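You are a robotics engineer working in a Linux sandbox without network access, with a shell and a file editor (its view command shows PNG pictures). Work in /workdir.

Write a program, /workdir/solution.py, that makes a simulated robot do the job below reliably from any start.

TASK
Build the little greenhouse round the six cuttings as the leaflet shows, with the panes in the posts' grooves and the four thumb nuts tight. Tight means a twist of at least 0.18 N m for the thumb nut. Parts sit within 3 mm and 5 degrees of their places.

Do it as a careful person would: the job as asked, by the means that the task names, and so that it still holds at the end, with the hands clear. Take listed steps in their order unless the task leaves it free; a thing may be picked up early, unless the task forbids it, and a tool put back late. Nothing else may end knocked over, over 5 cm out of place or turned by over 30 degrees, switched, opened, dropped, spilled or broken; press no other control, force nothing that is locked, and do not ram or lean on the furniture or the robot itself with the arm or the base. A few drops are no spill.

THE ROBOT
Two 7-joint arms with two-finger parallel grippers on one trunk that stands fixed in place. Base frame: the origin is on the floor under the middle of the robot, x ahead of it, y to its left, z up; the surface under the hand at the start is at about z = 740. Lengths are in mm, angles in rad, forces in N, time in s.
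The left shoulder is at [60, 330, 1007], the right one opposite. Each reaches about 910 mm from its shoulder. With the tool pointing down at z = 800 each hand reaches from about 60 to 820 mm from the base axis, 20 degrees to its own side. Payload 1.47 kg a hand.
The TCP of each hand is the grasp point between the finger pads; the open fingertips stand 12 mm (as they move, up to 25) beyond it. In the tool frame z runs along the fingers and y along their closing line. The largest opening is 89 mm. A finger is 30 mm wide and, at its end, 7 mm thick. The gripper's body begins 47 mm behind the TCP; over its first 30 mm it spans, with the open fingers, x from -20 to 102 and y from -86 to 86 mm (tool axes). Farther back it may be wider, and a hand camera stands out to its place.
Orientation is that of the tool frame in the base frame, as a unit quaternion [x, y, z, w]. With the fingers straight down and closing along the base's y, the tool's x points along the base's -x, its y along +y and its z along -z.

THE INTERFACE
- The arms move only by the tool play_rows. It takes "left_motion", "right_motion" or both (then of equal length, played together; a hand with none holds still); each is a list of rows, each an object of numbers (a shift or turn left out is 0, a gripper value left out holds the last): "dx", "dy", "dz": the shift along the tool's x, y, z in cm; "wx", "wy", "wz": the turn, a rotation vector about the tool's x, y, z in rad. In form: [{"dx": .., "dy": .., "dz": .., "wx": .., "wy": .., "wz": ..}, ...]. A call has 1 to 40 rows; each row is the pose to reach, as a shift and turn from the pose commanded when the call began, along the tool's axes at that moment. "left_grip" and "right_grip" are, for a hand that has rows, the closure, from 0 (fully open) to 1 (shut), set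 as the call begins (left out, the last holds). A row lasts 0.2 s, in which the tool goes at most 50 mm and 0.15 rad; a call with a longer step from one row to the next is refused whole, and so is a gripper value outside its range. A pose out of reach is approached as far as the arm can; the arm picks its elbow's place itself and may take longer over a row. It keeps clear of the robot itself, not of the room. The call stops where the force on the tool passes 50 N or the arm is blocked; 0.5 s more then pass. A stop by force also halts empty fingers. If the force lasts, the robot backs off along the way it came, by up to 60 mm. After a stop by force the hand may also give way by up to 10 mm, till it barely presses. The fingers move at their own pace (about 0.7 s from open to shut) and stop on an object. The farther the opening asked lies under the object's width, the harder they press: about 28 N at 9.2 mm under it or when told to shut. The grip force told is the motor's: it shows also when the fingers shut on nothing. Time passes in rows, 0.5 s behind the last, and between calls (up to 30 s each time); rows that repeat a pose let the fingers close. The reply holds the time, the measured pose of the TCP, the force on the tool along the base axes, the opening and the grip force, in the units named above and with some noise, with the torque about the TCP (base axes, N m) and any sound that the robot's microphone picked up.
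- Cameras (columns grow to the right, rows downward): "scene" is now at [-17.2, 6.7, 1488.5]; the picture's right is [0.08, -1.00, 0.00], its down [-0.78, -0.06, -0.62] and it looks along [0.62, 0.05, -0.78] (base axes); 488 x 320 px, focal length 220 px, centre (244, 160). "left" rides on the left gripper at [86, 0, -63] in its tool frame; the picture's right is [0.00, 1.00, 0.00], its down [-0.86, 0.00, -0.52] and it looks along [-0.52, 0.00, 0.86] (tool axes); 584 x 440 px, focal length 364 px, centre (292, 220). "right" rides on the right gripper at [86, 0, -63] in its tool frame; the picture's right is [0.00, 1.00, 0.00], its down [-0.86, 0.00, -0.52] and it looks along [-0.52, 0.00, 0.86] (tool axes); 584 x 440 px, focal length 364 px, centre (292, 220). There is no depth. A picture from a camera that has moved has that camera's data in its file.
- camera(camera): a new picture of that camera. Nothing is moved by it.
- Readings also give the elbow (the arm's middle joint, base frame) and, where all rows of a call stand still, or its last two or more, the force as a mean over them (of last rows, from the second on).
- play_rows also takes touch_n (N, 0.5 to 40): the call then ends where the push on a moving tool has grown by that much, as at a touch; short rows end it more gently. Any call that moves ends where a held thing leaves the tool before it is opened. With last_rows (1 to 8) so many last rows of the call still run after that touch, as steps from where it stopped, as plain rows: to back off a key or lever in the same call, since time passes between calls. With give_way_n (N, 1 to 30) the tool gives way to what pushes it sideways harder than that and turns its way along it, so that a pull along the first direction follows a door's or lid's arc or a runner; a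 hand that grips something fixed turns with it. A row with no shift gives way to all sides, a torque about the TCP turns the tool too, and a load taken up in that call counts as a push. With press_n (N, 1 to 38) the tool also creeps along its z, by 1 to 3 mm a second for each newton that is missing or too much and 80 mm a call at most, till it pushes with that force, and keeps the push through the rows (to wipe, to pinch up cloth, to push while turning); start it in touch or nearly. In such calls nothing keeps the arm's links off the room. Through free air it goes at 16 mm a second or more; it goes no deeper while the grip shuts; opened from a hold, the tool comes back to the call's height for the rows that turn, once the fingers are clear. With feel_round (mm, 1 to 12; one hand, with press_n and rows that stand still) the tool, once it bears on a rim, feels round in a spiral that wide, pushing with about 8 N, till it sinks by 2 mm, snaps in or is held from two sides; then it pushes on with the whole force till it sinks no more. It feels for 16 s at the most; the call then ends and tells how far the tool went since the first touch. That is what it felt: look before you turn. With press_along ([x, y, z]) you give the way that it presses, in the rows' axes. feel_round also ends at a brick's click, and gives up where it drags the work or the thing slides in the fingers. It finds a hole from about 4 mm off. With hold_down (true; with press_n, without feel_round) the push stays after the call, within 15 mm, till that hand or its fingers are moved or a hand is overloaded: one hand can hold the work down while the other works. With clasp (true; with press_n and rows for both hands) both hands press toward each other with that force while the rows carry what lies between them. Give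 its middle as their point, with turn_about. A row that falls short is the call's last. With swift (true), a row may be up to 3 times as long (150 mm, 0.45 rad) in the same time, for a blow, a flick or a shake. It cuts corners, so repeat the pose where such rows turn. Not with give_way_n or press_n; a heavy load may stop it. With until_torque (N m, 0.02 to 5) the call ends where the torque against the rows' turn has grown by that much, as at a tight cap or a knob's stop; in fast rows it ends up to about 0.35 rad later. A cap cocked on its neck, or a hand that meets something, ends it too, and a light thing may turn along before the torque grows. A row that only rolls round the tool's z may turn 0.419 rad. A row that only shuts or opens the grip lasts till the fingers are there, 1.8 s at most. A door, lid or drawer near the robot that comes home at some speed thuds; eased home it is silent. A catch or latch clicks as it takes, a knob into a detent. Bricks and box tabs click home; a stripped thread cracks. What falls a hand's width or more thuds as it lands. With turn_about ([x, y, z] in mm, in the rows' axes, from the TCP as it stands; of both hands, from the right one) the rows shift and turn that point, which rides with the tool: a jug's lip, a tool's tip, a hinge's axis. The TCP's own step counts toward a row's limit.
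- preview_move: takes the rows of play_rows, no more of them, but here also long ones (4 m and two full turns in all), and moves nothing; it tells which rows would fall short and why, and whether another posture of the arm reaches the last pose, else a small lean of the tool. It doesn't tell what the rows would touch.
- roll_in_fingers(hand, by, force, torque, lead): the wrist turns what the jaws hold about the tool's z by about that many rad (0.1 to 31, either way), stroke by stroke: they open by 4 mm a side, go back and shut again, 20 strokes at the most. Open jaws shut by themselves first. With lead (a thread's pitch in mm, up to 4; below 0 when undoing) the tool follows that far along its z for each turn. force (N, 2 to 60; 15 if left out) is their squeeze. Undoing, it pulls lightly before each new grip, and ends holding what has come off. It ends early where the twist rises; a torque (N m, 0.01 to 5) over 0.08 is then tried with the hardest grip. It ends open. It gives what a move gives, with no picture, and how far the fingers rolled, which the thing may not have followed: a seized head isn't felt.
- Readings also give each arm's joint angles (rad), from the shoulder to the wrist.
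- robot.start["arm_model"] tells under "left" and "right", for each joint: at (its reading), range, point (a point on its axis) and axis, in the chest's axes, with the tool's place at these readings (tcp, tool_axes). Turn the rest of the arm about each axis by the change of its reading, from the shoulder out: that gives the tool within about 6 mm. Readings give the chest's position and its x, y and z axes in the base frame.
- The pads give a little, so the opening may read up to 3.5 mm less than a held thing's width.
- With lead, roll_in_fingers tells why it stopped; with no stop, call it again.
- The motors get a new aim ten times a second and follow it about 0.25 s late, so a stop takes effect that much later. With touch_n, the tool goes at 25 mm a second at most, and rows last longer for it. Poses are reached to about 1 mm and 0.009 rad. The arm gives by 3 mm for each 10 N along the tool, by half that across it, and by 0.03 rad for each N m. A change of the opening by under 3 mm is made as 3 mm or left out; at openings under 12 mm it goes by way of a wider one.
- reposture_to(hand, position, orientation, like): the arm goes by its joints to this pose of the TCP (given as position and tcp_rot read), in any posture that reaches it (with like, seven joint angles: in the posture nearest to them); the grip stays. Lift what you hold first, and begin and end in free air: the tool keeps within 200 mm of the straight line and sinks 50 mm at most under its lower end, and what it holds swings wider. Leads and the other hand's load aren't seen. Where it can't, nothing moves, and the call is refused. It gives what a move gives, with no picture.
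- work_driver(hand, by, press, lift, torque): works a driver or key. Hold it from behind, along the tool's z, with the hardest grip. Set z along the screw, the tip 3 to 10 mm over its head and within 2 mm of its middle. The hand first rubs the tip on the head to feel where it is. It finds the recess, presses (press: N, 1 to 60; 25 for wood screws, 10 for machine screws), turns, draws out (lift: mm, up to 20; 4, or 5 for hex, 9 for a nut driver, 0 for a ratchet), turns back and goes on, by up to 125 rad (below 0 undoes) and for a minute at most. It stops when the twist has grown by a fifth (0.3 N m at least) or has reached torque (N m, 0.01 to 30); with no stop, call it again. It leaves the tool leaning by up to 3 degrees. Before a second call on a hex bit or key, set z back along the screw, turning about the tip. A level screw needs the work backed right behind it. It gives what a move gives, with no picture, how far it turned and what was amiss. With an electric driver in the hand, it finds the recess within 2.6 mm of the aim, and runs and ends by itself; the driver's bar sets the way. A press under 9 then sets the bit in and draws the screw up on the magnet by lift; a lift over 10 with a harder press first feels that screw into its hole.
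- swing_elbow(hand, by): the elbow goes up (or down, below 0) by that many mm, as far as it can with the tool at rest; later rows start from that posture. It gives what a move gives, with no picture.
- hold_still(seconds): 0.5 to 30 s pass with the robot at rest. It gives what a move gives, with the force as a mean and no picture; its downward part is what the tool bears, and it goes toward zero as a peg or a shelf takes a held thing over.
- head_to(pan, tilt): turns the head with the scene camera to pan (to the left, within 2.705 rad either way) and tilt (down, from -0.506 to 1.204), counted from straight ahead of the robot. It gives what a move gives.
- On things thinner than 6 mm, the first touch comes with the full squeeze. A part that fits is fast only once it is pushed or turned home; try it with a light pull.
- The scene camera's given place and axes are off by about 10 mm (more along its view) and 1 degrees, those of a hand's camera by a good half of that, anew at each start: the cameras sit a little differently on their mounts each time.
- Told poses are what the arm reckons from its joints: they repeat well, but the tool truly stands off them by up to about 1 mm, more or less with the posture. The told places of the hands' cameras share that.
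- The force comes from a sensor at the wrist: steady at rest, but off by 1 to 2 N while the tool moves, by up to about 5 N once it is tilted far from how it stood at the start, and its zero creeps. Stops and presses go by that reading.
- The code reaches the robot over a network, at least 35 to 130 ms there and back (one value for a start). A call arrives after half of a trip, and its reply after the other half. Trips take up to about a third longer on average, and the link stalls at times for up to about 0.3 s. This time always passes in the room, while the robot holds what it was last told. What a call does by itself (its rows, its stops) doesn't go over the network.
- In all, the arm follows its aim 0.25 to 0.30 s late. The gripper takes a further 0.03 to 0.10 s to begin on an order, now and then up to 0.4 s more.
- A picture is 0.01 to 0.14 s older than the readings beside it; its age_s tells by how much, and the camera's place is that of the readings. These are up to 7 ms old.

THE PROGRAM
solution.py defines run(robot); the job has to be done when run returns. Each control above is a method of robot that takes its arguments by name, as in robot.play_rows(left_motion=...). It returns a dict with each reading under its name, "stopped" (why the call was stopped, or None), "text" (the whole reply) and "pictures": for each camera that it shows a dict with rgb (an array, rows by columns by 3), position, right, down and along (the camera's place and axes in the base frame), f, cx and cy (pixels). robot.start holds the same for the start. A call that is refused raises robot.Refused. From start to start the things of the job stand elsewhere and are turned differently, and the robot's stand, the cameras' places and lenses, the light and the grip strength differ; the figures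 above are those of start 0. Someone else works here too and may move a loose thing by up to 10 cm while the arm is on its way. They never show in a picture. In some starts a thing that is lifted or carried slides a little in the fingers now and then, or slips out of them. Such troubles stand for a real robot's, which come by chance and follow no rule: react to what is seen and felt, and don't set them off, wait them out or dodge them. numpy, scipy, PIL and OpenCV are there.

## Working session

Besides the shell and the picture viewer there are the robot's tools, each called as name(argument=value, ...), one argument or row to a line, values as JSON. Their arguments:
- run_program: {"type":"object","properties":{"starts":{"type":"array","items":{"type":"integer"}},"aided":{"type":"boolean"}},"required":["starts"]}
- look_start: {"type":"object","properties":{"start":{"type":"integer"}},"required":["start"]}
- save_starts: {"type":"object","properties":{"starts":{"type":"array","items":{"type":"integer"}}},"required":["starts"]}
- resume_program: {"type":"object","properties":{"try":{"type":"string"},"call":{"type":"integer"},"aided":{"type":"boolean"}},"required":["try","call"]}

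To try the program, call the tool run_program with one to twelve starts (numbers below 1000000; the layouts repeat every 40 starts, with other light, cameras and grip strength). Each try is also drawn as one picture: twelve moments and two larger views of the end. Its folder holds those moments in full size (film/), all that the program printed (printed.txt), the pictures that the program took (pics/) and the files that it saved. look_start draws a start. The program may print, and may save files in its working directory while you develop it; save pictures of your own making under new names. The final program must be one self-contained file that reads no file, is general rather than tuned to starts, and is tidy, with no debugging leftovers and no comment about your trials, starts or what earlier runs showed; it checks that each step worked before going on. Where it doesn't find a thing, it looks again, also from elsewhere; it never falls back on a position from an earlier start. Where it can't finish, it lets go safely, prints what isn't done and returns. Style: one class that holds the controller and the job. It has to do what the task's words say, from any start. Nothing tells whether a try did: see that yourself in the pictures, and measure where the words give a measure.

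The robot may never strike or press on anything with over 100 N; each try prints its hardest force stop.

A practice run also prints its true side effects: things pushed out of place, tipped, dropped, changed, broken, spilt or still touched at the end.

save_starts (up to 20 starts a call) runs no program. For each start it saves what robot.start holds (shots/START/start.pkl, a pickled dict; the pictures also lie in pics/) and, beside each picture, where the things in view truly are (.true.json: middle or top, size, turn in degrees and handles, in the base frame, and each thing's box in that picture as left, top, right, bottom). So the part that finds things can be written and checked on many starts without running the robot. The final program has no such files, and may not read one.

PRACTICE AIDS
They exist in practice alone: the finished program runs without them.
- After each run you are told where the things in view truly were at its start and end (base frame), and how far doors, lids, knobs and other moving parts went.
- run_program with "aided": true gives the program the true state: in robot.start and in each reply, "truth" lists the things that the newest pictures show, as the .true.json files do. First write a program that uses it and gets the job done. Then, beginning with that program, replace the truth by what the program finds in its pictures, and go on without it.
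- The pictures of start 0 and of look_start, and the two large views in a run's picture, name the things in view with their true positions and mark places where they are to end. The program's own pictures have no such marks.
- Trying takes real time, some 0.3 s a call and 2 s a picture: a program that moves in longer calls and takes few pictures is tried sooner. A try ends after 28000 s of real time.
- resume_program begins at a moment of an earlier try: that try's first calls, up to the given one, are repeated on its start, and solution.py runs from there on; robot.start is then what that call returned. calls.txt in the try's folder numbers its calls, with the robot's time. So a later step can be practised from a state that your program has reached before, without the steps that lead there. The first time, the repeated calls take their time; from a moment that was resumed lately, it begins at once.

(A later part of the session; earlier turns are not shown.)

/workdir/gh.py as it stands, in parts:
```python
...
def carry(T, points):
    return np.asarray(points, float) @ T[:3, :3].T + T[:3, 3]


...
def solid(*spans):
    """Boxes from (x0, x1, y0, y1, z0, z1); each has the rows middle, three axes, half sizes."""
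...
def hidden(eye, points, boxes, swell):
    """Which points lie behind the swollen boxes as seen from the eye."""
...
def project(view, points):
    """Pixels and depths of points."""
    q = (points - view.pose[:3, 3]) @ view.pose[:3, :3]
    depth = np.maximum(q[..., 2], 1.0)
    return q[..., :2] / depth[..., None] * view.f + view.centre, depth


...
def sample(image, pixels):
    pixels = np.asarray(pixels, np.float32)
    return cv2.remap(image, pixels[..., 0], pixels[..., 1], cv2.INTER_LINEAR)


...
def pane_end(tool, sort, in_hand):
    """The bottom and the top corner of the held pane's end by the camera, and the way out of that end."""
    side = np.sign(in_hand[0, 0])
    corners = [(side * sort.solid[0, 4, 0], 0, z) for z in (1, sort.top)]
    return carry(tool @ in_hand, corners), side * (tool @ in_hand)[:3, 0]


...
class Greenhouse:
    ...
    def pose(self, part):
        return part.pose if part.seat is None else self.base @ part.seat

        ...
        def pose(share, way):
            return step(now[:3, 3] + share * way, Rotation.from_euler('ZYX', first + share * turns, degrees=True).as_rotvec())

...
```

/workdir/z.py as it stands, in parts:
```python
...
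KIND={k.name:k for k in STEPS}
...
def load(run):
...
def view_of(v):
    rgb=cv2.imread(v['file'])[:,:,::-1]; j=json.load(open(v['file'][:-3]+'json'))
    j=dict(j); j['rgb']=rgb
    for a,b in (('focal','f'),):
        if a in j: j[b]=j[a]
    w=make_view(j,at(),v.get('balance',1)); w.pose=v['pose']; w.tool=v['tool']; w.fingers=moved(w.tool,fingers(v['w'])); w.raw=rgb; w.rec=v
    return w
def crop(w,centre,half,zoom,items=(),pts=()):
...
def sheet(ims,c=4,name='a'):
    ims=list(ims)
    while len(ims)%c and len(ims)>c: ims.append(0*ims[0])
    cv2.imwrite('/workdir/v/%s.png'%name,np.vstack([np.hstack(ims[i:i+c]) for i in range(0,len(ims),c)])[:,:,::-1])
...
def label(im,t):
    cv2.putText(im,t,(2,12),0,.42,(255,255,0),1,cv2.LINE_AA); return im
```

run_program(
  starts=[120,121,122,148],
  aided=true,
)

```text
start 120: the program ran to its end; ended at 831 s after 527 calls; force stops 0; side effects: none; picture: runs/024_start120/film.png
truly, at the start (base frame, mm): cocoon cutting middle [448.0, -222.0, 791.0], turned -71.0 degrees; cocoon cutting middle [605.0, -443.0, 773.0], turned -92.0 degrees; cocoon cutting middle [647.0, -115.0, 791.0], turned -80.0 degrees; cocoon cutting middle [451.0, -321.0, 791.0], turned -171.0 degrees; cocoon cutting middle [535.0, -281.0, 791.0], turned 105.0 degrees; cocoon cutting middle [782.0, -262.0, 791.0], turned -102.0 degrees; corner post middle [480.0, 470.0, 799.0], turned 0.0 degrees; corner post middle [480.0, 408.0, 799.0], turned -180.0 degrees; corner post middle [480.0, 346.0, 799.0], turned -90.0 degrees; corner post middle [480.0, 284.0, 799.0], turned 90.0 degrees; long pane middle [735.0, -235.0, 796.0], turned -90.0 degrees; long pane middle [690.0, -235.0, 796.0], turned -90.0 degrees; short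 pane middle [645.0, -235.0, 796.0], turned -90.0 degrees; short pane middle [600.0, -235.0, 796.0], turned -90.0 degrees; greenhouse roof middle [645.0, 451.0, 765.0], turned -118.0 degrees; thumb nut middle [402.0, 78.0, 751.0], turned 154.0 degrees
truly, at the end (base frame, mm): cocoon cutting middle [571.0, 64.0, 805.0], turned -90.0 degrees; cocoon cutting middle [634.0, 122.0, 805.0], turned -90.0 degrees; cocoon cutting middle [634.0, 7.0, 805.0], turned -90.0 degrees; cocoon cutting middle [634.0, 64.0, 805.0], turned -180.0 degrees; cocoon cutting middle [570.0, 123.0, 805.0], turned -180.0 degrees; cocoon cutting middle [572.0, 7.0, 805.0], turned 0.0 degrees; corner post middle [528.0, -38.0, 816.0], turned 0.0 degrees; corner post middle [678.0, 167.0, 816.0], turned 180.0 degrees; corner post middle [528.0, 167.0, 816.0], turned -90.0 degrees; corner post middle [678.0, -39.0, 816.0], turned 90.0 degrees; long pane middle [528.0, 64.0, 818.0], turned -90.0 degrees; long pane middle [679.0, 63.0, 818.0], turned -90.0 degrees; short pane middle [603.0, -38.0, 818.0], turned 180.0 degrees; short pane middle [603.0, 167.0, 818.0], turned 0.0 degrees; greenhouse roof middle [602.0, 64.0, 882.0], turned -90.0 degrees; thumb nut middle [402.0, 78.0, 751.0], turned 154.0 degrees
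Setback: a cutting is not where it was
Setback: the right hand did not arrive (no clear way)
Setback: the base is not where it was
Setback: the base is not where it was
Setback: the base is not where it was
Setback: the base is not where it was
Setback: the base is not where it was
Setback: the base is not where it was
Setback: the base is not where it was
Setback: the base is not where it was
Setback: the base is not where it was
FAILED RuntimeError('too many: the base is not where it was')

start 121: the program ran to its end; ended at 396 s after 242 calls; force stops 0; side effects: none; picture: runs/024_start121/film.png
truly, at the start (base frame, mm): cocoon cutting middle [556.0, -28.0, 791.0], turned 178.0 degrees; cocoon cutting middle [556.0, -329.0, 791.0], turned -105.0 degrees; cocoon cutting middle [721.0, -412.0, 791.0], turned 66.0 degrees; cocoon cutting middle [529.0, -484.0, 763.0], turned -94.0 degrees; cocoon cutting middle [640.0, -413.0, 791.0], turned -66.0 degrees; cocoon cutting middle [716.0, -160.0, 791.0], turned -36.0 degrees; corner post middle [580.0, 420.0, 799.0], turned 0.0 degrees; corner post middle [580.0, 358.0, 799.0], turned -180.0 degrees; corner post middle [580.0, 296.0, 799.0], turned -90.0 degrees; corner post middle [580.0, 234.0, 799.0], turned 90.0 degrees; long pane middle [835.0, -285.0, 796.0], turned -90.0 degrees; long pane middle [790.0, -285.0, 796.0], turned -90.0 degrees; short pane middle [745.0, -285.0, 796.0], turned -90.0 degrees; short pane middle [700.0, -285.0, 796.0], turned -90.0 degrees; greenhouse roof middle [757.0, 371.0, 765.0], turned 82.0 degrees; thumb nut middle [592.0, 150.0, 755.0], turned 94.0 degrees
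truly, at the end (base frame, mm): cocoon cutting middle [684.0, 15.0, 805.0], turned 180.0 degrees; cocoon cutting middle [556.0, -329.0, 791.0], turned -105.0 degrees; cocoon cutting middle [721.0, -412.0, 791.0], turned 66.0 degrees; cocoon cutting middle [529.0, -484.0, 763.0], turned -94.0 degrees; cocoon cutting middle [640.0, -413.0, 791.0], turned -66.0 degrees; cocoon cutting middle [716.0, -160.0, 791.0], turned -36.0 degrees; corner post middle [580.0, 358.0, 799.0], turned -180.0 degrees; corner post middle [580.0, 296.0, 799.0], turned -90.0 degrees; corner post middle [580.0, 234.0, 799.0], turned 90.0 degrees; long pane middle [835.0, -285.0, 796.0], turned -90.0 degrees; long pane middle [790.0, -285.0, 796.0], turned -90.0 degrees; short pane middle [745.0, -285.0, 796.0], turned -90.0 degrees; short pane middle [700.0, -285.0, 796.0], turned -90.0 degrees; greenhouse roof middle [757.0, 371.0, 765.0], turned 82.0 degrees; thumb nut middle [540.0, 207.0, 755.0], turned 89.0 degrees; thumb nut middle [513.0, -238.0, 755.0], turned -54.0 degrees
Setback: the left hand did not arrive (out of reach)
Setback: a thumb nut is not where it was
Setback: the left hand did not arrive (out of reach)
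Setback: the left hand did not arrive (out of reach)
Setback: the left hand did not arrive (out of reach)
Setback: the left hand did not arrive (out of reach)
Setback: the left hand did not arrive (out of reach)
Setback: the left hand did not arrive (out of reach)
Setback: the left hand did not arrive (out of reach)
Setback: the left hand did not arrive (out of reach)
FAILED Setback('the left hand did not arrive (out of reach)')

start 122: the program ran to its end; ended at 631 s after 377 calls; force stops 0; side effects: gh post3 is still touched; picture: runs/024_start122/film.png
truly, at the start (base frame, mm): cocoon cutting middle [535.0, -75.0, 791.0], turned -74.0 degrees; cocoon cutting middle [555.0, -240.0, 791.0], turned 0.0 degrees; cocoon cutting middle [533.0, -413.0, 785.0], turned 21.0 degrees; cocoon cutting middle [676.0, -117.0, 791.0], turned 179.0 degrees; cocoon cutting middle [606.0, -371.0, 791.0], turned 76.0 degrees; cocoon cutting middle [686.0, -354.0, 791.0], turned 76.0 degrees; corner post middle [580.0, 470.0, 799.0], turned 0.0 degrees; corner post middle [580.0, 408.0, 799.0], turned -180.0 degrees; corner post middle [580.0, 346.0, 799.0], turned -90.0 degrees; corner post middle [580.0, 284.0, 799.0], turned 90.0 degrees; long pane middle [835.0, -235.0, 796.0], turned -90.0 degrees; long pane middle [790.0, -235.0, 796.0], turned -90.0 degrees; short pane middle [745.0, -235.0, 796.0], turned -90.0 degrees; short pane middle [700.0, -235.0, 796.0], turned -90.0 degrees; greenhouse roof middle [764.0, 457.0, 765.0], turned 4.0 degrees; thumb nut middle [744.0, 320.0, 755.0], turned -111.0 degrees
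truly, at the end (base frame, mm): cocoon cutting middle [570.0, 64.0, 805.0], turned 1.0 degrees; cocoon cutting middle [632.0, 64.0, 805.0], turned 1.0 degrees; cocoon cutting middle [630.0, 122.0, 805.0], turned -90.0 degrees; cocoon cutting middle [569.0, 7.0, 805.0], turned 0.0 degrees; cocoon cutting middle [567.0, 123.0, 805.0], turned -180.0 degrees; cocoon cutting middle [632.0, 7.0, 805.0], turned -90.0 degrees; corner post middle [526.0, -39.0, 816.0], turned 0.0 degrees; corner post middle [674.0, 168.0, 816.0], turned -180.0 degrees; corner post middle [523.0, 167.0, 816.0], turned -89.0 degrees; corner post middle [622.0, -55.0, 926.0], turned 78.0 degrees; long pane middle [835.0, -235.0, 796.0], turned -90.0 degrees; long pane middle [790.0, -235.0, 796.0], turned -90.0 degrees; short pane middle [745.0, -235.0, 796.0], turned -90.0 degrees; short pane middle [700.0, -235.0, 796.0], turned -90.0 degrees; greenhouse roof middle [764.0, 457.0, 765.0], turned 4.0 degrees; thumb nut middle [667.0, 298.0, 755.0], turned 117.0 degrees
Setback: a post does not sit
Setback: the left hand did not arrive (out of reach)
Setback: the left hand did not arrive (out of reach)
Setback: the left hand did not arrive (out of reach)
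Setback: the left hand did not arrive (out of reach)
Setback: the left hand did not arrive (out of reach)
Setback: the left hand did not arrive (out of reach)
Setback: the left hand did not arrive (out of reach)
Setback: the left hand did not arrive (out of reach)
Setback: the left hand did not arrive (out of reach)
FAILED Setback('the left hand did not arrive (out of reach)')

start 148: the program ran to its end; ended at 943 s after 643 calls; force stops 0; side effects: none; picture: runs/024_start148/film.png
truly, at the start (base frame, mm): cocoon cutting middle [477.0, -101.0, 791.0], turned 72.0 degrees; cocoon cutting middle [514.0, -429.0, 763.0], turned 14.0 degrees; cocoon cutting middle [368.0, 15.0, 791.0], turned 99.0 degrees; cocoon cutting middle [388.0, -231.0, 791.0], turned -138.0 degrees; cocoon cutting middle [767.0, -237.0, 791.0], turned 3.0 degrees; cocoon cutting middle [595.0, -376.0, 791.0], turned -24.0 degrees; corner post middle [430.0, 470.0, 799.0], turned 0.0 degrees; corner post middle [430.0, 408.0, 799.0], turned -180.0 degrees; corner post middle [430.0, 346.0, 799.0], turned -90.0 degrees; corner post middle [430.0, 284.0, 799.0], turned 90.0 degrees; long pane middle [685.0, -235.0, 796.0], turned -90.0 degrees; long pane middle [640.0, -235.0, 796.0], turned -90.0 degrees; short pane middle [595.0, -235.0, 796.0], turned -90.0 degrees; short pane middle [550.0, -235.0, 796.0], turned -90.0 degrees; greenhouse roof middle [609.0, 455.0, 765.0], turned -37.0 degrees; thumb nut middle [353.0, 406.0, 752.0], turned -71.0 degrees
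truly, at the end (base frame, mm): cocoon cutting middle [533.0, 123.0, 805.0], turned 90.0 degrees; cocoon cutting middle [535.0, 8.0, 805.0], turned -180.0 degrees; cocoon cutting middle [535.0, 65.0, 805.0], turned -180.0 degrees; cocoon cutting middle [596.0, 65.0, 805.0], turned -90.0 degrees; cocoon cutting middle [596.0, 124.0, 805.0], turned 90.0 degrees; cocoon cutting middle [597.0, 8.0, 805.0], turned -180.0 degrees; corner post middle [490.0, -38.0, 816.0], turned 0.0 degrees; corner post middle [640.0, 168.0, 816.0], turned 179.0 degrees; corner post middle [490.0, 168.0, 816.0], turned -90.0 degrees; corner post middle [640.0, -37.0, 816.0], turned 90.0 degrees; long pane middle [640.0, 66.0, 818.0], turned 90.0 degrees; long pane middle [490.0, 65.0, 818.0], turned -90.0 degrees; short pane middle [565.0, -38.0, 818.0], turned -180.0 degrees; short pane middle [565.0, 167.0, 818.0], turned -180.0 degrees; greenhouse roof middle [565.0, 65.0, 882.0], turned -90.0 degrees; thumb nut middle [353.0, 406.0, 752.0], turned -71.0 degrees
Setback: a short pane does not go into its seat
Setback: the base is not where it was
Setback: the base is not where it was
Setback: the base is not where it was
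Setback: the base is not where it was
Setback: the base is not where it was
Setback: the base is not where it was
Setback: the base is not where it was
Setback: the base is not where it was
Setback: the base is not where it was
Setback: the base is not where it was
FAILED RuntimeError('too many: the base is not where it was')
```

```bash
cd /workdir/runs; grep -n -B6 -A3 "SETBACK" 024_start120/log.txt | head -90 | cut -c1-220
```

```text
71-98 170s  touched None -0.21 [-1.9, -1.0, 5.8]
72-99 172s  press 0 -0.21 [-0.8 -0.7 0.] [-0.6, 0.0, 2.7]
73-102 175s  base 0.77 [0.44 0.07 0.05] [601.07 65.06 748.09] -0.04
74-102 175s  confirm cutting 0.57 [-0.27 -0.08 0.49] [0.16 -0.2 -0.16] err [-0.3 0.8 -0.4] yaw -0 tilt 0/0
75-102 175s move cutting right seat lean 0 0.90 0.00 [-149.74 -384.92 1.22] 0.04 [31. -0.02 14.91]
76-104 179s  measure cutting 0.07 0.09 [-2.82 -0.25 -0.] err [-31.5 -5.1 0.3] yaw 2 tilt 0/0
77:104 179s SETBACK a cutting is not where it was
78-111 190s  base 0.74 [-0.41 -1.03 1.53] [600.66 64.02 749.62] -0.15
79-111 190s TRUE [([480.0, -315.0, 791.0], -170.0, 0)]
80-122 209s  standing cutting 0.68 True
--
313-414 667s  measure long pane 0.60 0.61 [-0.06 -0.26 0.13] err [-0.1 1.1 -0.3] yaw 0 tilt 0/0
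314-417 671s  measure long pane 0.57 0.70 [0.04 -0.58 -0.38] err [-0. 0.6 -0.7] yaw -0 tilt 0/0
315-419 674s  shut 2.80 [-1.32 -0.31 -0.41] [0.1, 0.1, 0.1]
316-426 687s  grip long pane 0.86 [0. 0.01 -0.] [-0.03 0. 0.02]
317-426 687s  end 0.93956566 [1.74 0. 1.22] -2.00
318-426 687s  short [677.55 -6.08 997.91] [0. 0.14 -0.99] [0. -0.99 -0.14] [0.31 93.12 -115.59] [150.25 -44.69 -19.46] [-0.02 -2.07 0.1] [-0.69 52.31 31.91 39.82 -15.3 88.98 109.21] clock: 687.0 left_position: [329.9, 49
319:426 687s SETBACK the right hand did not arrive (no clear way)
320-430 697s  grip long pane 0.62 [0. 0.1 -0.] [0.13 0. 0.03]
321-430 697s  off [0.62 -0.13 30.97] [-0.01 -0.39 -0.04]
322-432 700s  parked 25.93
--
357-488 774s  grip roof 0.79 [0.02 0.01 -0.] [0.01 -0. 0.02]
358-488 774s  off [-0.59 0.13 25.92] [0.2 0.2 -0.2]
359-490 779s  enter None 5.95 [0.4, 0.2, -2.6] [-0.04, 0.05, 0.0]
360-491 780s  touched None -0.25 [-0.9, 1.1, 4.5]
361-492 782s  press 0 -0.25 [-0.2 0. 0.] [0.7, 0.0, -0.4]
362-495 785s  base 0.11 [0. 0.29 0.05] [601.7 64. 749.24] -0.09
363:495 785s SETBACK the base is not where it was
364-499 790s  base 0.08 [-0.23 0.86 0.04] [601.47 64.57 749.24] 0.26
365-499 790s  base 0.14 [-0.06 0.23 2.9] [625.13 27.98 751.9] -0.08
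366:499 790s SETBACK the base is not where it was
367-503 796s  base 0.10 [-2.93 2.86 -2.46] [622.25 30.6 746.54] -0.87
368-503 796s  base 0.13 [-0.28 1.15 -3.34] [622.19 38.35 745.66] -0.66
369:503 796s SETBACK the base is not where it was
370-507 802s  base 0.18 [-0.22 -3.08 -3.89] [622.25 34.12 745.11] -0.28
371-507 802s  base 0.17 [-0.04 1.6 -3.38] [622.06 34.5 745.62] -0.32
372:507 802s SETBACK the base is not where it was
373-511 808s  base 0.17 [0.72 3.24 -2.8] [622.82 36.14 746.2] -0.31
374-511 808s  base 0.16 [-0.28 0.47 -2.88] [622.85 36.1 746.12] -0.27
375:511 808s SETBACK the base is not where it was
376-515 813s  base 0.19 [-0.87 -0.99 -4.36] [622.27 34.63 744.64] -0.27
377-515 813s  base 0.17 [-0.19 1.2 -3.94] [622.11 34.8 745.06] -0.37
378:515 813s SETBACK the base is not where it was
379-519 819s  base 0.18 [0.52 1.96 -3.94] [622.82 35.56 745.06] -0.36
380-519 819s  base 0.16 [-0.07 0.27 -3.94] [622.82 35.56 745.06] -0.37
381:519 819s SETBACK the base is not where it was
382-523 825s  base 0.16 [-0.15 0.13 -3.52] [622.73 35.42 745.48] -0.35
383-523 825s  base 0.17 [-0.18 0.79 -3.42] [622.72 35.45 745.58] -0.36
384:523 825s SETBACK the base is not where it was
385-527 831s  base 0.17 [-0.04 0.76 -2.88] [622.86 35.42 746.12] -0.33
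386-527 831s  base 0.15 [-0.3 -0.11 -2.98] [622.88 35.35 746.02] -0.31
387:527 831s SETBACK the base is not where it was
388-Traceback (most recent call last):
389-  File "/workdir/gh.py", line 1716, in check_base
390-    self.measure_base(views, hand)
```

```bash
cd /workdir/runs; grep  -B3 -A1 "short \[" 024_start121/log.txt | head -24 | cut -c1-420; echo; grep -B12 -A12 "SETBACK a post" 024_start122/log.txt | cut -c1-420
```

```text
168 269s  base 0.77 [0.28 0.13 -0.16] [715.45 16.33 749.27] -0.07
168 269s  confirm cutting 0.59 [0.48 -0.37 0.46] [0.08 -0.44 -0.1] err [0.5 0.8 0.7] yaw -0 tilt 1/0
168 269s move thumb nut left park 0 lean 0 3.17 1.00 [-123.07 135.69 -0.5] 0.02 [-69.5 193.01 -0.27]
169 271s  short [592.4 151.99 833.78] [-0. 0. -1.] [0.25 -0.97 -0.] [157.9 49.01 -57.15] [151.88 -50.04 -66.58] [3.22 4.39 -75.95] [175.33 -73.51 -94.02 57.12 -77.98 92.48 52.6] clock: 271.2 left_position: [678.5, 17.2, 900.3] left_tcp_rot: [0.999, 0.003, 0.044, 0.001] left_wrist_force: [0.2, 0.2, 0.1] left_wrist_torque: [-0.03, 0.03, 0.0] left_grip_width: 51.8 left_grip_forc
169 271s SETBACK the left hand did not arrive (out of reach)
172 275s  short [681.58 -6.93 1072.51] [0.43 0.29 -0.86] [0.71 0.48 0.52] [8.83 84.11 73.15] [6.72 -13.65 4.19] [-11.22 -3.69 20.63] [174.98 -57.41 -91.9 62.4 -85.71 93.51 67.38] clock: 275.1 left_position: [680.4, 8.8, 1072.4] left_tcp_rot: [0.967, 0.092, 0.235, -0.025] left_wrist_force: [-0.2, 0.4, 0.1] left_wrist_torque: [-0.05, 0.0, -0.03] left_grip_width: 89.0 left_grip_f
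172 275s  base 0.75 [0.07 0.47 0.55] [715.52 16.8 749.82] -0.11
--
194 307s  measure thumb nut 0.81 0.83 [-0.19 -0.81 0.62] err [0.2 1.2 0.9] yaw 0 tilt 0/0
197 311s  measure thumb nut 0.58 0.07 [0.14 -0.07 0.29] err far
197 311s SETBACK a thumb nut is not where it was
202 319s  short [681.66 -6.49 1073.06] [0.43 0.29 -0.86] [0.71 0.48 0.52] [8.74 84.19 73.11] [6.1 -13.54 4.69] [-10.84 -4.1 20.57] [175.73 -57.52 -92.07 61.31 -85.6 94.08 67.09] clock: 318.6 left_position: [680.3, 9.0, 1072.2] left_tcp_rot: [0.968, 0.094, 0.231, -0.027] left_wrist_force: [0.1, 0.2, 0.6] left_wrist_torque: [-0.04, 0.07, -0.01] left_grip_width: 89.0 left_grip_f
202 319s  base 0.74 [0.37 0.18 0.07] [715.89 16.98 749.89] -0.07
202 319s TRUE [([540.0, 207.0, 755.0], 89.0, 0)]
213 335s  standing thumb nut 0.82 True
213 335s  add thumb nut True [-174.93 191.22 -0.11] 0.01 err [1. 1.2 1.3] yaw 0 tilt 0/0
214 337s  short [715.73 74.56 881.2] [0. 0. -1.] [0. 1. 0.] [9.7 79.02 111.32] [8.18 -18.35 -50.1] [0.26 -0.18 -0.24] [175.5 -72.42 -91.9 45.32 -75.97 101.13 132.12] clock: 337.4 left_position: [697.3, 82.6, 931.3] left_tcp_rot: [0.706, 0.708, -0.001, -0.001] left_wrist_force: [0.3, -0.1, -0.3] left_wrist_torque: [0.01, 0.03, 0.01] left_grip_width: 36.8 left_grip_
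214 337s SETBACK the left hand did not arrive (out of reach)
217 344s  short [682.03 -6.32 1073.13] [0.43 0.29 -0.86] [0.71 0.48 0.52] [8.48 84.3 73.05] [7.49 -14.42 4.1] [-10.6 -3.72 19.2] [175.5 -58.79 -89.73 61.59 -88.41 95.51 68.7] clock: 343.5 left_position: [680.9, 10.4, 1073.5] left_tcp_rot: [0.966, 0.106, 0.235, -0.027] left_wrist_force: [0.2, 0.5, 0.7] left_wrist_torque: [-0.08, 0.09, -0.02] left_grip_width: 88.3 left_grip_
217 344s  base 0.73 [-0.32 -0.47 -0.16] [715.57 16.51 749.74] -0.09
218 346s  short [715.41 74.07 881.06] [0. 0. -1.] [0. 1. 0.] [9.86 78.94 111.36] [-9.36 -6.23 -34.09] [-4.79 1.59 13.64] [175.38 -72.99 -93.91 49.5 -78.9 95.28 121.18] clock: 346.1 left_position: [709.1, 64.6, 915.1] left_tcp_rot: [0.786, 0.617, 0.041, 0.019] left_wrist_force: [-0.3, 0.3, -0.1] left_wrist_torque: [-0.04, -0.07, 0.0] left_grip_width: 36.8 left_grip_f
218 346s SETBACK the left hand did not arrive (out of reach)
221 352s  short [681.69 -6.77 1072.97] [0.43 0.29 -0.86] [0.71 0.48 0.52] [8.63 84.23 73.09] [6.26 -13.9 4.34] [-10.81 -3.72 19.57] [175.21 -58.33 -90.41 62.22 -87.38 94.71 68.53] clock: 352.0 left_position: [680.1, 9.0, 1072.5] left_tcp_rot: [0.966, 0.102, 0.235, -0.026] left_wrist_force: [-0.1, 0.4, 0.7] left_wrist_torque: [-0.06, 0.06, -0.03] left_grip_width: 89.0 left_grip_
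221 352s  base 0.74 [0.31 0.35 0.18] [715.87 16.86 749.92] -0.10

255 431s  press 3 6.62 [0.1 -0.4 0.1] [-0.5, 0.8, 3.3]
256 432s  touched touch@3 6.42 [0.0, 0.8, 0.6]
257 434s  press 0 6.42 [-0.1 -0.1 0.] [0.1, 1.1, 2.6]
258 439s  press 2 6.72 [-0.1 0.1 0.3] [-0.8, 1.1, 2.4]
259 440s  touched touch@3 6.42 [-0.3, 0.8, 0.6]
260 442s  press 0 6.42 [0.1 -0.1 0.] [-0.7, 0.9, 2.5]
263 444s  base 0.61 [0.24 -0.32 0.26] [600.61 63.47 749.29] 0.04
263 444s  confirm post 0.79 [0.22 -0.73 4.] [-0.08 -0.37 0.06] err [1.1 -0.1 -0.] yaw 0 tilt 0/1
265 448s  base 0.54 [-0.54 0.32 -0.38] [600.07 63.8 748.91] 0.33
265 448s  confirm post 0.70 [-1.41 -0.57 4.53] [-0. 0.7 -0.45] err [0.4 -0.1 0.1] yaw -0 tilt 1/1
267 452s  base 0.54 [0.02 0. -0.01] [600.1 63.8 748.9] 0.31
267 452s  confirm post 0.71 [-1.21 -0.71 4.6] [-0.06 0.7 -0.2] err [0.5 -0.1 0.1] yaw 0 tilt 1/1
267 452s SETBACK a post does not sit
271 459s  base 0.62 [0.55 -0.52 0.72] [600.65 63.28 749.61] 0.28
271 459s move post right seat lean 0 0.85 0.00 [-76.07 -103.56 21.52] 1.06 [-74.49 -103.37 16.39]
274 466s  measure post 0.85 0.85 [0.74 -0.55 -0.39] err [1.3 -0.7 -0.3] yaw 0 tilt 1/1
277 470s  measure post 0.72 0.75 [-0.75 0.35 -0.92] err [0.5 -0.5 -1.2] yaw 0 tilt 1/1
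278 472s  shut 24.00 [-0.36 -0.14 -0.33] [0.2, 0.6, 0.3]
282 479s  grip post 0.65 [-0.18 0.21 -0.04] [0.38 -0.22 0.16]
282 479s  base 0.69 [-0.88 0.24 -2.02] [599.76 63.52 747.6] 0.23
282 479s  off [-0.29 -0.2 134.36] [0.6 0.31 -0.15]
284 480s  grip post 0.63 [-0.14 0.02 0.07] [0.05 0.1 0.07]
284 480s  base 0.64 [-0.08 -0.05 -0.23] [599.68 63.47 747.36] 0.20
284 480s  off [0.71 0.29 125.61] [0.14 -0.3 -0.19]
286 484s  enter None 7.65 [0.2, -0.1, -0.4] [0.01, 0.04, 0.0]
```

```bash
cd /workdir/runs; awk '$1>=236 && $1<=256' 024_start122/log.txt | cut -c1-200; echo ...; awk '$1>=286 && $1<=345' 024_start122/log.txt | cut -c1-330; echo; awk '$1>=150 && $1<=168' 024_start121/log.txt | grep -v "measure\|grip\|base\|off" | cut -c1-200
```

```text
238 386s  grip post 0.63 [-0.49 0.1 -0.79] [0.18 1.94 0.11]
238 386s  base 0.63 [-0.06 -0.65 0.09] [600.22 63.74 748.95] 0.05
238 386s  off [4.27 0.53 135.19] [0.37 -1.84 0.28]
240 387s  grip post 0.64 [-0.23 0.06 0.2] [0.07 0.17 0.03]
240 387s  base 0.62 [0.16 0.05 0.09] [600.38 63.8 749.03] 0.02
240 387s  off [0.17 -0.31 125.04] [-0.05 -0.07 -0.18]
241 390s  enter None 8.68 [-0.1, 0.8, -0.1] [-0.12, -0.02, -0.01]
242 396s  touched touch@30 6.92 [-0.7, 1.0, 0.7]
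243 398s  press 0 6.92 [0. 0. 0.] [-0.8, 1.1, 2.8]
244 399s  touched touch@3 6.62 [-0.5, 1.2, 0.8]
245 401s  press 0 6.52 [0. -0.2 -0.1] [-0.9, 1.0, 2.5]
246 406s  press 2 6.52 [0.1 0. 0.] [-1.6, 1.5, 3.5]
247 407s  touched touch@3 6.62 [-0.6, 1.2, 0.7]
248 409s  press 0 6.52 [0. -0.1 -0.1] [-0.7, 1.0, 2.3]
249 414s  press 1 6.52 [0. -0.1 0.] [-0.5, 1.3, 2.4]
250 416s  touched touch@3 6.52 [-0.3, 1.1, 0.9]
251 417s  press 0 6.52 [0. 0. 0.] [-0.4, 0.8, 2.5]
252 422s  press 2 6.82 [0.1 -0.1 0.3] [-1.7, 1.3, 3.3]
253 424s  touched touch@3 6.62 [-0.6, 1.1, 0.3]
254 426s  press 0 6.52 [0. 0. -0.1] [-0.7, 1.0, 2.5]
255 431s  press 3 6.62 [0.1 -0.4 0.1] [-0.5, 0.8, 3.3]
256 432s  touched touch@3 6.42 [0.0, 0.8, 0.6]
...
286 484s  enter None 7.65 [0.2, -0.1, -0.4] [0.01, 0.04, 0.0]
287 490s  touched touch@30 4.15 [-0.3, -0.2, 0.6]
288 492s  press 0 4.15 [0.1 0.1 0.] [-0.2, -0.6, 2.3]
289 494s  touched touch@3 3.65 [-0.1, 0.0, -0.4]
290 495s  press 0 -0.85 [-0.2 0. -4.5] [-0.4, -0.2, 2.2]
293 498s  base 0.62 [0.56 -0.38 0.35] [600.24 63.09 747.72] -0.06
293 498s  confirm post 0.76 [-0.06 0.2 -0.95] [-0.03 -0.13 0.04] err [-0.7 -0.5 -1.8] yaw -0 tilt 0/0
293 498s move post left seat lean 0 0.84 0.00 [-19.79 344.54 0.92] 0.06 [75.11 102.92 18.28]
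296 505s  measure post 0.90 0.90 [-0.91 0.09 -0.18] err [-0.5 -0.2 -0.5] yaw 0 tilt 0/0
299 509s  measure post 0.79 0.74 [-0.24 0.09 -0.12] err [-0.7 -0.2 -0.7] yaw 0 tilt 0/0
300 510s  shut 24.00 [0.12 -0.32 -0.24] [-0.5, 0.6, 0.0]
304 516s  grip post 0.61 [-0.33 0.01 -0.18] [0.04 -0.01 -0.07]
304 516s  base 0.68 [-0.16 0.47 1.17] [600.08 63.56 748.89] 0.24
304 516s  off [0.6 1.53 135.] [-0.06 0.09 -0.34]
306 517s  grip post 0.63 [-0.06 0.03 0.06] [0.02 0.03 -0.06]
306 517s  base 0.69 [0.05 -0.14 -0.03] [600.13 63.42 748.86] 0.27
306 517s  off [-0.47 -0.32 124.95] [-0.08 0.11 0.19]
307 520s  enter None 7.11 [-0.4, 0.5, -0.1] [-0.08, -0.02, -0.01]
308 527s  touched touch@30 -1.01 [-0.7, 0.8, 0.3]
309 528s  press 0 -1.01 [0. 0. 0.] [-1.0, 1.1, 2.4]
312 531s  base 0.64 [-0.14 0.26 0.34] [599.99 63.68 749.2] 0.28
312 531s  confirm post 0.73 [1.37 0.11 -0.21] [-0.07 -0.57 0.34] err [-1.2 0. -0.4] yaw 1 tilt 1/0
312 531s move post left seat lean 0 0.84 0.00 [-19.64 281.81 -0.46] 0.07 [-75.5 102.63 16.8]
314 534s  measure post 0.83 0.85 [-0.75 0.31 -0.25] err [-0.4 -0.2 -0.5] yaw 0 tilt 0/0
317 538s  measure post 0.78 0.76 [-0.19 0.08 -0.01] err [-0.5 -0.1 -0.5] yaw 0 tilt 0/0
319 541s  shut 24.00 [0.94 0.39 -0.44] [-0.4, 0.6, -0.1]
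323 546s  grip post 0.63 [-0.98 0.08 1.08] [0.16 2.13 0.06]
323 546s  base 0.65 [-0.54 0.62 -0.18] [599.46 64.3 749.02] 0.94
323 546s  off [-0.3 4. 133.67] [1.99 0.06 -0.85]
325 548s  grip post 0.66 [-0.69 0.12 0.44] [0.09 0.37 0.07]
325 548s  base 0.62 [-0. -0.06 -0.09] [599.46 64.24 748.94] 0.89
325 548s  off [-0.4 0.55 125.75] [0.64 0.33 0.27]
327 550s  enter touch@3 -4.63 [-0.8, 1.0, 0.8] [-0.08, -0.02, 0.01]
329 551s  grip post 0.64 [0.89 -0.01 4.3] [-0.08 -1.77 -0.06]
329 551s  base 0.62 [-0.04 -0.04 -0.07] [599.41 64.2 748.86] 0.88
329 551s  off [0.61 -2.83 124.95] [-1.72 -0.33 -0.14]
331 552s  grip post 0.67 [0.31 -0.08 -0.24] [-0.08 -0.19 -0.04]
331 552s  base 0.61 [-0.02 -0.02 0.06] [599.39 64.18 748.92] 0.88
331 552s  off [-0.01 -0.71 125.08] [-0.4 0.05 -0.09]
333 556s  enter None 7.73 [-0.2, 0.5, -0.6] [-0.07, -0.07, 0.01]
334 563s  touched touch@30 3.97 [-0.2, 0.9, 0.3]
335 564s  press 0 3.97 [-0.4 0. 0.] [1.0, 1.2, 2.6]
336 566s  touched touch@2 3.87 [0.3, 0.8, 0.5]
337 568s  press 0 3.87 [-0.4 0. 0.] [1.5, 1.1, 2.5]
338 572s  press 2 3.87 [-0.1 0.1 0.] [1.7, 0.7, 2.5]
339 574s  touched touch@2 3.87 [0.2, 0.4, 0.7]
340 575s  press 0 3.87 [-0.3 0. 0.] [1.5, 0.9, 2.5]
341 580s  press 1 3.87 [-0.1 -0.1 0.] [1.2, 1.2, 2.6]
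342 582s  touched touch@2 3.87 [0.4, 0.5, 0.4]
343 583s  press 0 3.87 [-0.3 0. 0.] [1.4, 0.8, 2.2]
344 588s  press 2 3.87 [0.2 0. 0.] [0.9, 0.8, 2.4]
345 590s  touched touch@2 3.87 [0.1, 0.2, 0.6]

156 254s  shut 45.10 [1.14 2.17 0.16] [-0.1, -0.1, 0.0]
163 264s  enter None 6.36 [0.0, 0.2, -0.8] [-0.03, -0.01, 0.0]
164 265s  touched None 0.04 [-0.7, 1.1, 4.7]
165 266s  press 0 0.04 [-0.3 -0.2 0.] [-0.5, 0.9, 3.2]
168 269s  confirm cutting 0.59 [0.48 -0.37 0.46] [0.08 -0.44 -0.1] err [0.5 0.8 0.7] yaw -0 tilt 1/0
168 269s move thumb nut left park 0 lean 0 3.17 1.00 [-123.07 135.69 -0.5] 0.02 [-69.5 193.01 -0.27]
```

```bash
cd /workdir; python3 - <<'E'
import pickle,numpy as np
np.set_printoptions(suppress=True,precision=3,linewidth=200)
import glob
f=glob.glob('shots/*/start.pkl')[0]
s=pickle.load(open(f,'rb'))
m=s['arm_model']
for h in m:
    print(h, type(m[h]))
    if isinstance(m[h],dict):
        for k,v in m[h].items(): print('  ',k,v)
E
ls runs/024_start121/ | head -50; sed -n '150,170p' runs/024_start121/calls.txt | cut -c1-200
```

```text
left <class 'dict'>
   at [0.47979, -0.09495, 0.04259, 1.93103, 0.00244, 1.30446, -2.62131]
   range [[-3.05433, 3.05433], [-2.02458, 2.05949], [-3.05433, 3.05433], [-0.05236, 3.15905], [-3.05433, 3.05433], [-1.65806, 3.10669], [-3.05433, 3.05433]]
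   point [[60.0, 330.0, 0.0], [60.0, 330.0, 0.0], [35.4, 342.8, 291.7], [80.7, 316.7, 296.7], [384.8, 141.8, 281.6], [384.8, 141.8, 281.6], [450.8, 104.0, 184.7]]
   axis [[0.0, 0.0, -1.0], [0.4616, 0.8871, 0.0], [0.0841, -0.0437, -0.9955], [0.4988, 0.8667, 0.004], [-0.8369, 0.4804, 0.2623], [0.4982, 0.867, 0.0016], [-0.0017, -0.0009, 1.0]]
   slides [False, False, False, False, False, False, False]
   tcp [451.1, 104.1, 34.9]
   tool_axes [[-1.0, 0.0012, -0.0017], [0.0012, 1.0, 0.0009], [0.0017, 0.0009, -1.0]]
right <class 'dict'>
   at [1.67639, -0.70546, -0.98367, 1.95285, -0.57125, 1.61932, -2.34956]
   range [[-3.05433, 3.05433], [-2.02458, 2.05949], [-3.05433, 3.05433], [-0.05236, 3.15905], [-3.05433, 3.05433], [-1.65806, 3.10669], [-3.05433, 3.05433]]
   point [[60.0, -330.0, 0.0], [60.0, -330.0, 0.0], [80.0, -518.9, 223.1], [121.2, -492.3, 241.9], [389.0, -280.5, 324.0], [389.0, -280.5, 324.0], [442.4, -226.4, 227.0]]
   axis [[0.0, 0.0, 1.0], [-0.9944, -0.1054, 0.0], [0.0684, -0.6448, 0.7613], [-0.6176, 0.5719, 0.5399], [0.7015, 0.711, 0.0494], [-0.7118, 0.7024, -0.0002], [0.0008, 0.0006, -1.0]]
   slides [False, False, False, False, False, False, False]
   tcp [442.6, -226.3, 77.2]
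   tool_axes [[-1.0, 0.0, -0.0008], [0.0, 1.0, 0.0006], [0.0008, 0.0006, -1.0]]
calls.txt
film
film.png
log.txt
o151_measure.jpg
o154_measure.jpg
o160_hover.jpg
o162_hover.jpg
o168_done.jpg
o176_measure.jpg
o179_measure.jpg
o185_hover.jpg
o190_measure.jpg
o194_measure.jpg
o197_measure.jpg
pics
printed.txt
solution.py
state0.pkl
study058.pkl
study069.pkl
study080.pkl
study092.pkl
study103.pkl
study149.pkl
study213.pkl
views.pkl
150 247.7 s play_rows
151 247.7 s camera
152 248.7 s play_rows
153 251.5 s play_rows
154 251.6 s camera
155 252.8 s play_rows
156 254.5 s play_rows
157 254.6 s camera
158 256.6 s play_rows
159 259.1 s play_rows
160 259.2 s camera
161 261.5 s play_rows
162 261.5 s camera
163 263.6 s play_rows
164 264.6 s play_rows
165 266.4 s play_rows
166 267.6 s play_rows
167 269.1 s play_rows
168 269.2 s camera
169 271.2 s play_rows
170 273.0 s play_rows
```

```bash
cd /workdir/runs; awk '$1>=419 && $1<=470' 024_start120/log.txt | grep -v "groove\|  base" | cut -c1-150; grep " end " 024_start1{20,48}/log.txt
```

```text
419 674s  shut 2.80 [-1.32 -0.31 -0.41] [0.1, 0.1, 0.1]
426 687s  grip long pane 0.86 [0. 0.01 -0.] [-0.03 0. 0.02]
426 687s  end 0.93956566 [1.74 0. 1.22] -2.00
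426 687s  short [677.55 -6.08 997.91] [0. 0.14 -0.99] [0. -0.99 -0.14] [0.31 93.12 -115.59] [150.25 -44.69 -19.46] [-0.02 -2.07 0.1] [-0.69 52.31 31.9
426 687s SETBACK the right hand did not arrive (no clear way)
430 697s  grip long pane 0.62 [0. 0.1 -0.] [0.13 0. 0.03]
430 697s  off [0.62 -0.13 30.97] [-0.01 -0.39 -0.04]
432 700s  parked 25.93
434 701s  grip long pane 0.56 [0. 0.03 -0.] [0.02 0. 0.]
434 701s  off [-0.38 -1.47 30.61] [-0.19 0.49 0.18]
436 705s  parked 0.52
439 708s  measure long pane 0.48 0.52 [-0.13 0.79 0.01] err [0. 0.6 0.] yaw 0 tilt 0/0
444 717s move long pane left seat lean -10 5.84 2.31 [-2.3 -297.32 -0.14] 0.38 [75. -0.11 21.85]
448 721s  measure long pane 0.51 0.54 [-0.26 0.58 0.26] err [-0.4 1.2 0.3] yaw 0 tilt 0/0
451 725s  measure long pane 0.50 0.57 [0.08 0.04 0.] err [-0.3 1.1 0.3] yaw 0 tilt 0/0
453 728s  shut 3.60 [-0.97 -0.24 0.42] [-2.9, 1.0, 1.0]
459 736s  grip long pane 0.50 [-0. 0.08 -0.] [0.09 -0. -0.11]
459 736s  end 0.95614266 [-0.58 0. -0.41] -1.60
461 737s  grip long pane 0.44 [-0. 0.07 -0.] [0.15 0. -0.06]
461 737s  off [0.74 0.55 127.59] [0.34 0.08 0.11]
463 739s  grip long pane 0.42 [-0. 0.01 0.] [0.08 0. 0.02]
463 739s  off [-0.16 0.26 103.82] [-0.07 0.01 -0.06]
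464 742s  enter None 9.00 [0.5, 0.3, -0.9] [-0.02, 0.09, -0.02]
465 747s  touched None 1.06 [-0.6, 2.0, 4.5]
466 749s  press 0 1.04 [-0.5 -0.4 0.1] [0.3, 1.2, 2.3]
469 752s  confirm long pane 0.65 [0. -0.09 1.02] [0.53 -0.26 0.12] err [-1.1 0.1 1.4] yaw 0 tilt 1/0
469 752s == stage 5 done; cpu 4
469 752s move roof left seat lean 0 1.27 0.00 [42.02 387.02 0.07] 0.03 [0. 0. 116.63]
024_start120/log.txt:347 572s  end 0.9635675 [0.5 -0. 2.] -0.60
024_start120/log.txt:373 610s  end 0.8992034 [-1.65 -0. -0.72] 0.40
024_start120/log.txt:399 647s  end 0.9747527 [1. -0. 0.5] -0.60
024_start120/log.txt:426 687s  end 0.93956566 [1.74 0. 1.22] -2.00
024_start120/log.txt:459 736s  end 0.95614266 [-0.58 0. -0.41] -1.60
024_start148/log.txt:337 559s  end 0.97834164 [0.5 -0. 2.5] -0.40
024_start148/log.txt:363 596s  end 0.9838887 [-0.22 -0. -1.1] -0.60
024_start148/log.txt:371 605s  end 0.9819381 [-0.35 -0. -0.62] 3.00
024_start148/log.txt:400 629s  end 0.96857834 [1.3 -0. 3.36] -0.80
024_start148/log.txt:513 762s  end 0.9901535 [-1.45 -0. -0.39] -0.40
024_start148/log.txt:542 800s  end 0.9689545 [1. 0. 0.] -1.00
024_start148/log.txt:569 840s  end 0.97766864 [1.04 0. 0.41] -0.80
```

```bash
cd /workdir/runs; n=$(grep -n "SETBACK a short" 024_start148/log.txt | cut -d: -f1); head -$n 024_start148/log.txt | tail -190 | grep -v "groove\|  base\|grip short" | cut -c1-130 | tail -62
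```

```text
314 523s  press 0 4.80 [-0.1 0. 0.] [-0.9, 0.6, 2.6]
315 528s  press 2 -0.10 [0.3 0.1 -4.9] [-0.9, -0.8, 1.9]
316 529s  press 0 -0.10 [0. 0.1 0.] [-0.5, -0.9, 2.6]
319 532s  confirm post 0.75 [0.33 0.47 0.07] [0.58 -0.15 0.21] err [-0.4 -1. 0.6] yaw 0 tilt 1/0
319 532s == stage 3 done; cpu 3
319 532s move short pane right seat lean 0 0.95 0.00 [30.44 -298. -0.69] 0.08 [0.2 -103. 21.53]
324 542s  measure short pane 0.63 0.65 [0.03 -1.14 -0.31] err [-0.2 0.4 -0.5] yaw -0 tilt 0/0
327 546s  measure short pane 0.63 0.65 [-0.15 -0.03 -0.05] err [-0.2 0.4 -0.6] yaw 0 tilt 0/0
329 548s  shut 2.80 [-0.24 0.47 -1.04] [0.5, 0.4, 0.3]
337 559s  end 0.97834164 [0.5 -0. 2.5] -0.40
339 560s  off [0.02 -0.77 126.27] [-0.37 0.08 -0.05]
341 562s  off [0.58 -0.2 104.14] [0.15 0.06 -0.05]
343 566s  enter None 9.05 [0.1, 0.4, -0.1] [-0.05, 0.02, 0.0]
344 571s  touched None -2.05 [0.6, 0.0, 3.1]
345 573s  press 0 -2.05 [-0.1 0.1 0.] [0.6, 0.2, 2.6]
348 576s  confirm short pane 0.60 [0. 0. 0.52] [0. -0.36 -0.18] err [-0.1 1.3 0.2] yaw -0 tilt 0/0
348 576s move short pane right seat lean 15 2.27 0.33 [-14.74 -299.92 0.4] 0.24 [-0.18 103. 22.44]
352 580s  measure short pane 0.65 0.76 [0.21 0.56 -0.55] err [0.1 1.9 -0.6] yaw 0 tilt 0/0
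355 584s  measure short pane 0.65 0.80 [0.16 0.26 -0.09] err [0.2 2.1 -0.7] yaw -0 tilt 0/0
357 587s  shut 2.80 [0.29 0.1 -0.99] [-0.3, 0.5, 0.8]
363 596s  end 0.9838887 [-0.22 -0. -1.1] -0.60
365 597s  off [-0.38 1.57 126.18] [0.19 0.39 -0.3]
367 598s  off [-0.04 0.19 104.28] [0.22 -0.09 0.09]
368 601s  enter touch@10 0.73 [0.5, 0.5, 0.2] [-0.07, 0.03, -0.01]
371 605s  end 0.9819381 [-0.35 -0. -0.62] 3.00
373 606s  off [-0.4 -0.42 126.8] [0.08 0.26 -0.]
375 609s  enter touch@5 -5.34 [0.7, 0.6, 0.0] [-0.09, 0.13, -0.01]
377 610s  off [-0.07 -0.15 103.57] [-0.01 -0.21 -0.07]
378 612s  enter touch@6 -4.97 [0.7, 0.8, 0.8] [-0.09, 0.13, -0.02]
380 613s  off [2.2 0.39 103.3] [0.08 -0.46 -0.21]
382 614s  off [0.66 0.91 104.66] [0.13 0.04 -0.33]
384 615s  off [-0.33 0.22 103.54] [0.17 0.03 0.1]
385 617s  enter touch@4 -9.11 [0.8, 0.8, 0.9] [-0.08, 0.15, -0.02]
387 618s  off [-1.37 -0.4 107.33] [0.2 0.02 0.04]
389 619s  off [0.03 -0.09 104.79] [0.16 -0.01 -0.06]
391 621s  enter touch@3 -9.01 [0.8, 0.9, 1.0] [-0.09, 0.17, -0.04]
393 622s  off [0.03 2.12 107.49] [0.15 -0.01 -0.09]
395 624s  off [-0.07 0.69 103.93] [0.23 0.02 -0.21]
397 626s  enter touch@4 -8.71 [0.6, 0.6, 0.8] [-0.08, 0.12, -0.02]
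400 629s  end 0.96857834 [1.3 -0. 3.36] -0.80
402 632s  off [-2.02 1.09 125.92] [-0.04 0.04 -0.16]
404 633s  off [-0.36 -0.06 104.49] [-0.08 0.09 -0.27]
406 636s  enter touch@5 -6.86 [0.6, 0.8, 0.8] [-0.1, 0.12, -0.03]
408 637s  off [3.44 0.41 105.18] [-0.08 0.09 0.17]
410 638s  off [0.75 0.52 103.91] [-0.07 0.11 -0.01]
412 641s  enter touch@5 -7.16 [0.9, 0.6, 0.7] [-0.07, 0.17, -0.03]
414 642s  off [-3.26 -0.82 104.58] [0.04 0.08 -0.13]
416 643s  off [-0.04 0.26 104.36] [-0.04 0.07 -0.24]
417 645s  enter touch@5 -6.86 [0.9, 0.8, 0.8] [-0.1, 0.16, -0.02]
419 646s  off [2.15 2.53 104.68] [-0.08 0.09 -0.28]
421 647s  off [0.06 1.47 104.37] [-0.01 0.08 0.08]
423 648s  off [0.02 0.88 104.36] [0.03 0.07 -0.02]
425 649s  off [-0.02 0.31 104.15] [0.04 0.06 -0.14]
426 651s  enter touch@5 -6.83 [0.8, 0.6, 0.6] [-0.08, 0.14, -0.02]
428 652s  off [-2.16 0.39 105.14] [0.07 0.05 -0.25]
430 653s  off [0.18 0.38 103.74] [-0.01 0.06 0.13]
431 655s  enter touch@5 -7.03 [0.7, 0.9, 0.9] [-0.13, 0.16, -0.01]
433 656s  off [1.93 -1.7 105.23] [-0.05 0.05 0.]
435 657s  off [0.45 1.06 104.25] [-0.02 0.06 -0.09]
437 658s  off [0.59 0.45 104.22] [0.04 0.04 -0.14]
439 661s  enter touch@5 -6.76 [0.9, 0.9, 0.8] [-0.09, 0.19, -0.03]
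440 662s SETBACK a short pane does not go into its seat
```

```bash
cd /workdir; cat > t1.py <<'E'
from z import *
import time
ims=[]
def widths(w,sort,H):
    half=sort.solid[0,4,0]; side=np.sign(H[0,0]); out=[]
    xs=side*np.arange(half-3,-half,-2.0)
    T=w.tool@H
    ok=~hidden(w.pose[:3,3],carry(T,np.c_[xs,0*xs,94+0*xs]),w.fingers,3)&(carry(H,np.c_[xs,0*xs,94+0*xs])[:,0]>18)
    xs=xs[ok]; ys=np.arange(-3,3.01,0.02)
    P=np.stack(np.broadcast_arrays(xs[:,None],ys[None],94.),-1)
    g=sample(w.image[...,:2].sum(2),project(w,carry(T,P))[0])
    d=cv2.GaussianBlur(np.gradient(g,axis=1),(0,0),sigmaX=4,sigmaY=1.5)
    return xs,ys[d[:,:150].argmax(1)],ys[150+d[:,150:].argmin(1)],g
for run,ns in (('24:148',(329+1,337,358,363,371,400,513,542,569)),('24:120',(347,373,399,426,459))):
  R=load(run)
  for n in ns:
    v=R[n]; w=view_of(v); 
    if not v['held']: v['held']=R[min(k for k in R if k>n)]['held']
    name,H=v['held']; sort=KIND[name]
    xs,a,b,g=widths(w,sort,H)
    dist=-(w.tool@H)[2,3]-94+w.pose[2,3]
    wd=b-a; k=len(xs)//2
    print(n,len(xs),'w %.3f %.3f'%(np.median(wd[:k]),np.median(wd[k:])),'dz %.1f %.1f'%(dist*(3/np.median(wd[:k])-1),dist*(3/np.median(wd[k:])-1)),'dist %.0f'%dist, 'sd %.3f'%wd.std())
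    c0=pane_end(w.tool,sort,H)[0]; u=project(w,c0)[0]
    ims.append(label(crop(w,u[1]+(0,40),(25,130),2,[],list(c0)),str(n)))
sheet(ims,14)
E
python3 t1.py
```

```text
330 24 w 3.320 3.360 dz -6.9 -7.7 dist 72 sd 0.036
337 24 w 3.120 3.080 dz -2.8 -1.9 dist 72 sd 0.796
358 14 w 2.940 3.240 dz 1.9 -6.8 dist 92 sd 0.707
363 14 w 3.020 3.080 dz -0.6 -2.4 dist 93 sd 0.041
371 14 w 3.040 3.060 dz -1.2 -1.8 dist 91 sd 0.039
400 14 w 2.800 2.780 dz 6.5 7.2 dist 91 sd 0.067
513 14 w 3.020 3.080 dz -0.6 -2.4 dist 92 sd 0.028
542 23 w 3.120 3.220 dz -2.8 -4.9 dist 72 sd 0.057
569 23 w 3.160 3.160 dz -3.2 -3.2 dist 64 sd 0.019
347 23 w 2.960 2.990 dz 0.8 0.2 dist 58 sd 0.036
373 3 w 3.040 3.040 dz -0.6 -0.6 dist 44 sd 0.000
399 23 w 1.780 3.010 dz 39.5 -0.2 dist 58 sd 0.611
426 2 w 3.120 3.120 dz -1.7 -1.7 dist 43 sd 0.000
459 17 w 4.500 3.580 dz -17.4 -8.5 dist 52 sd 0.482
```

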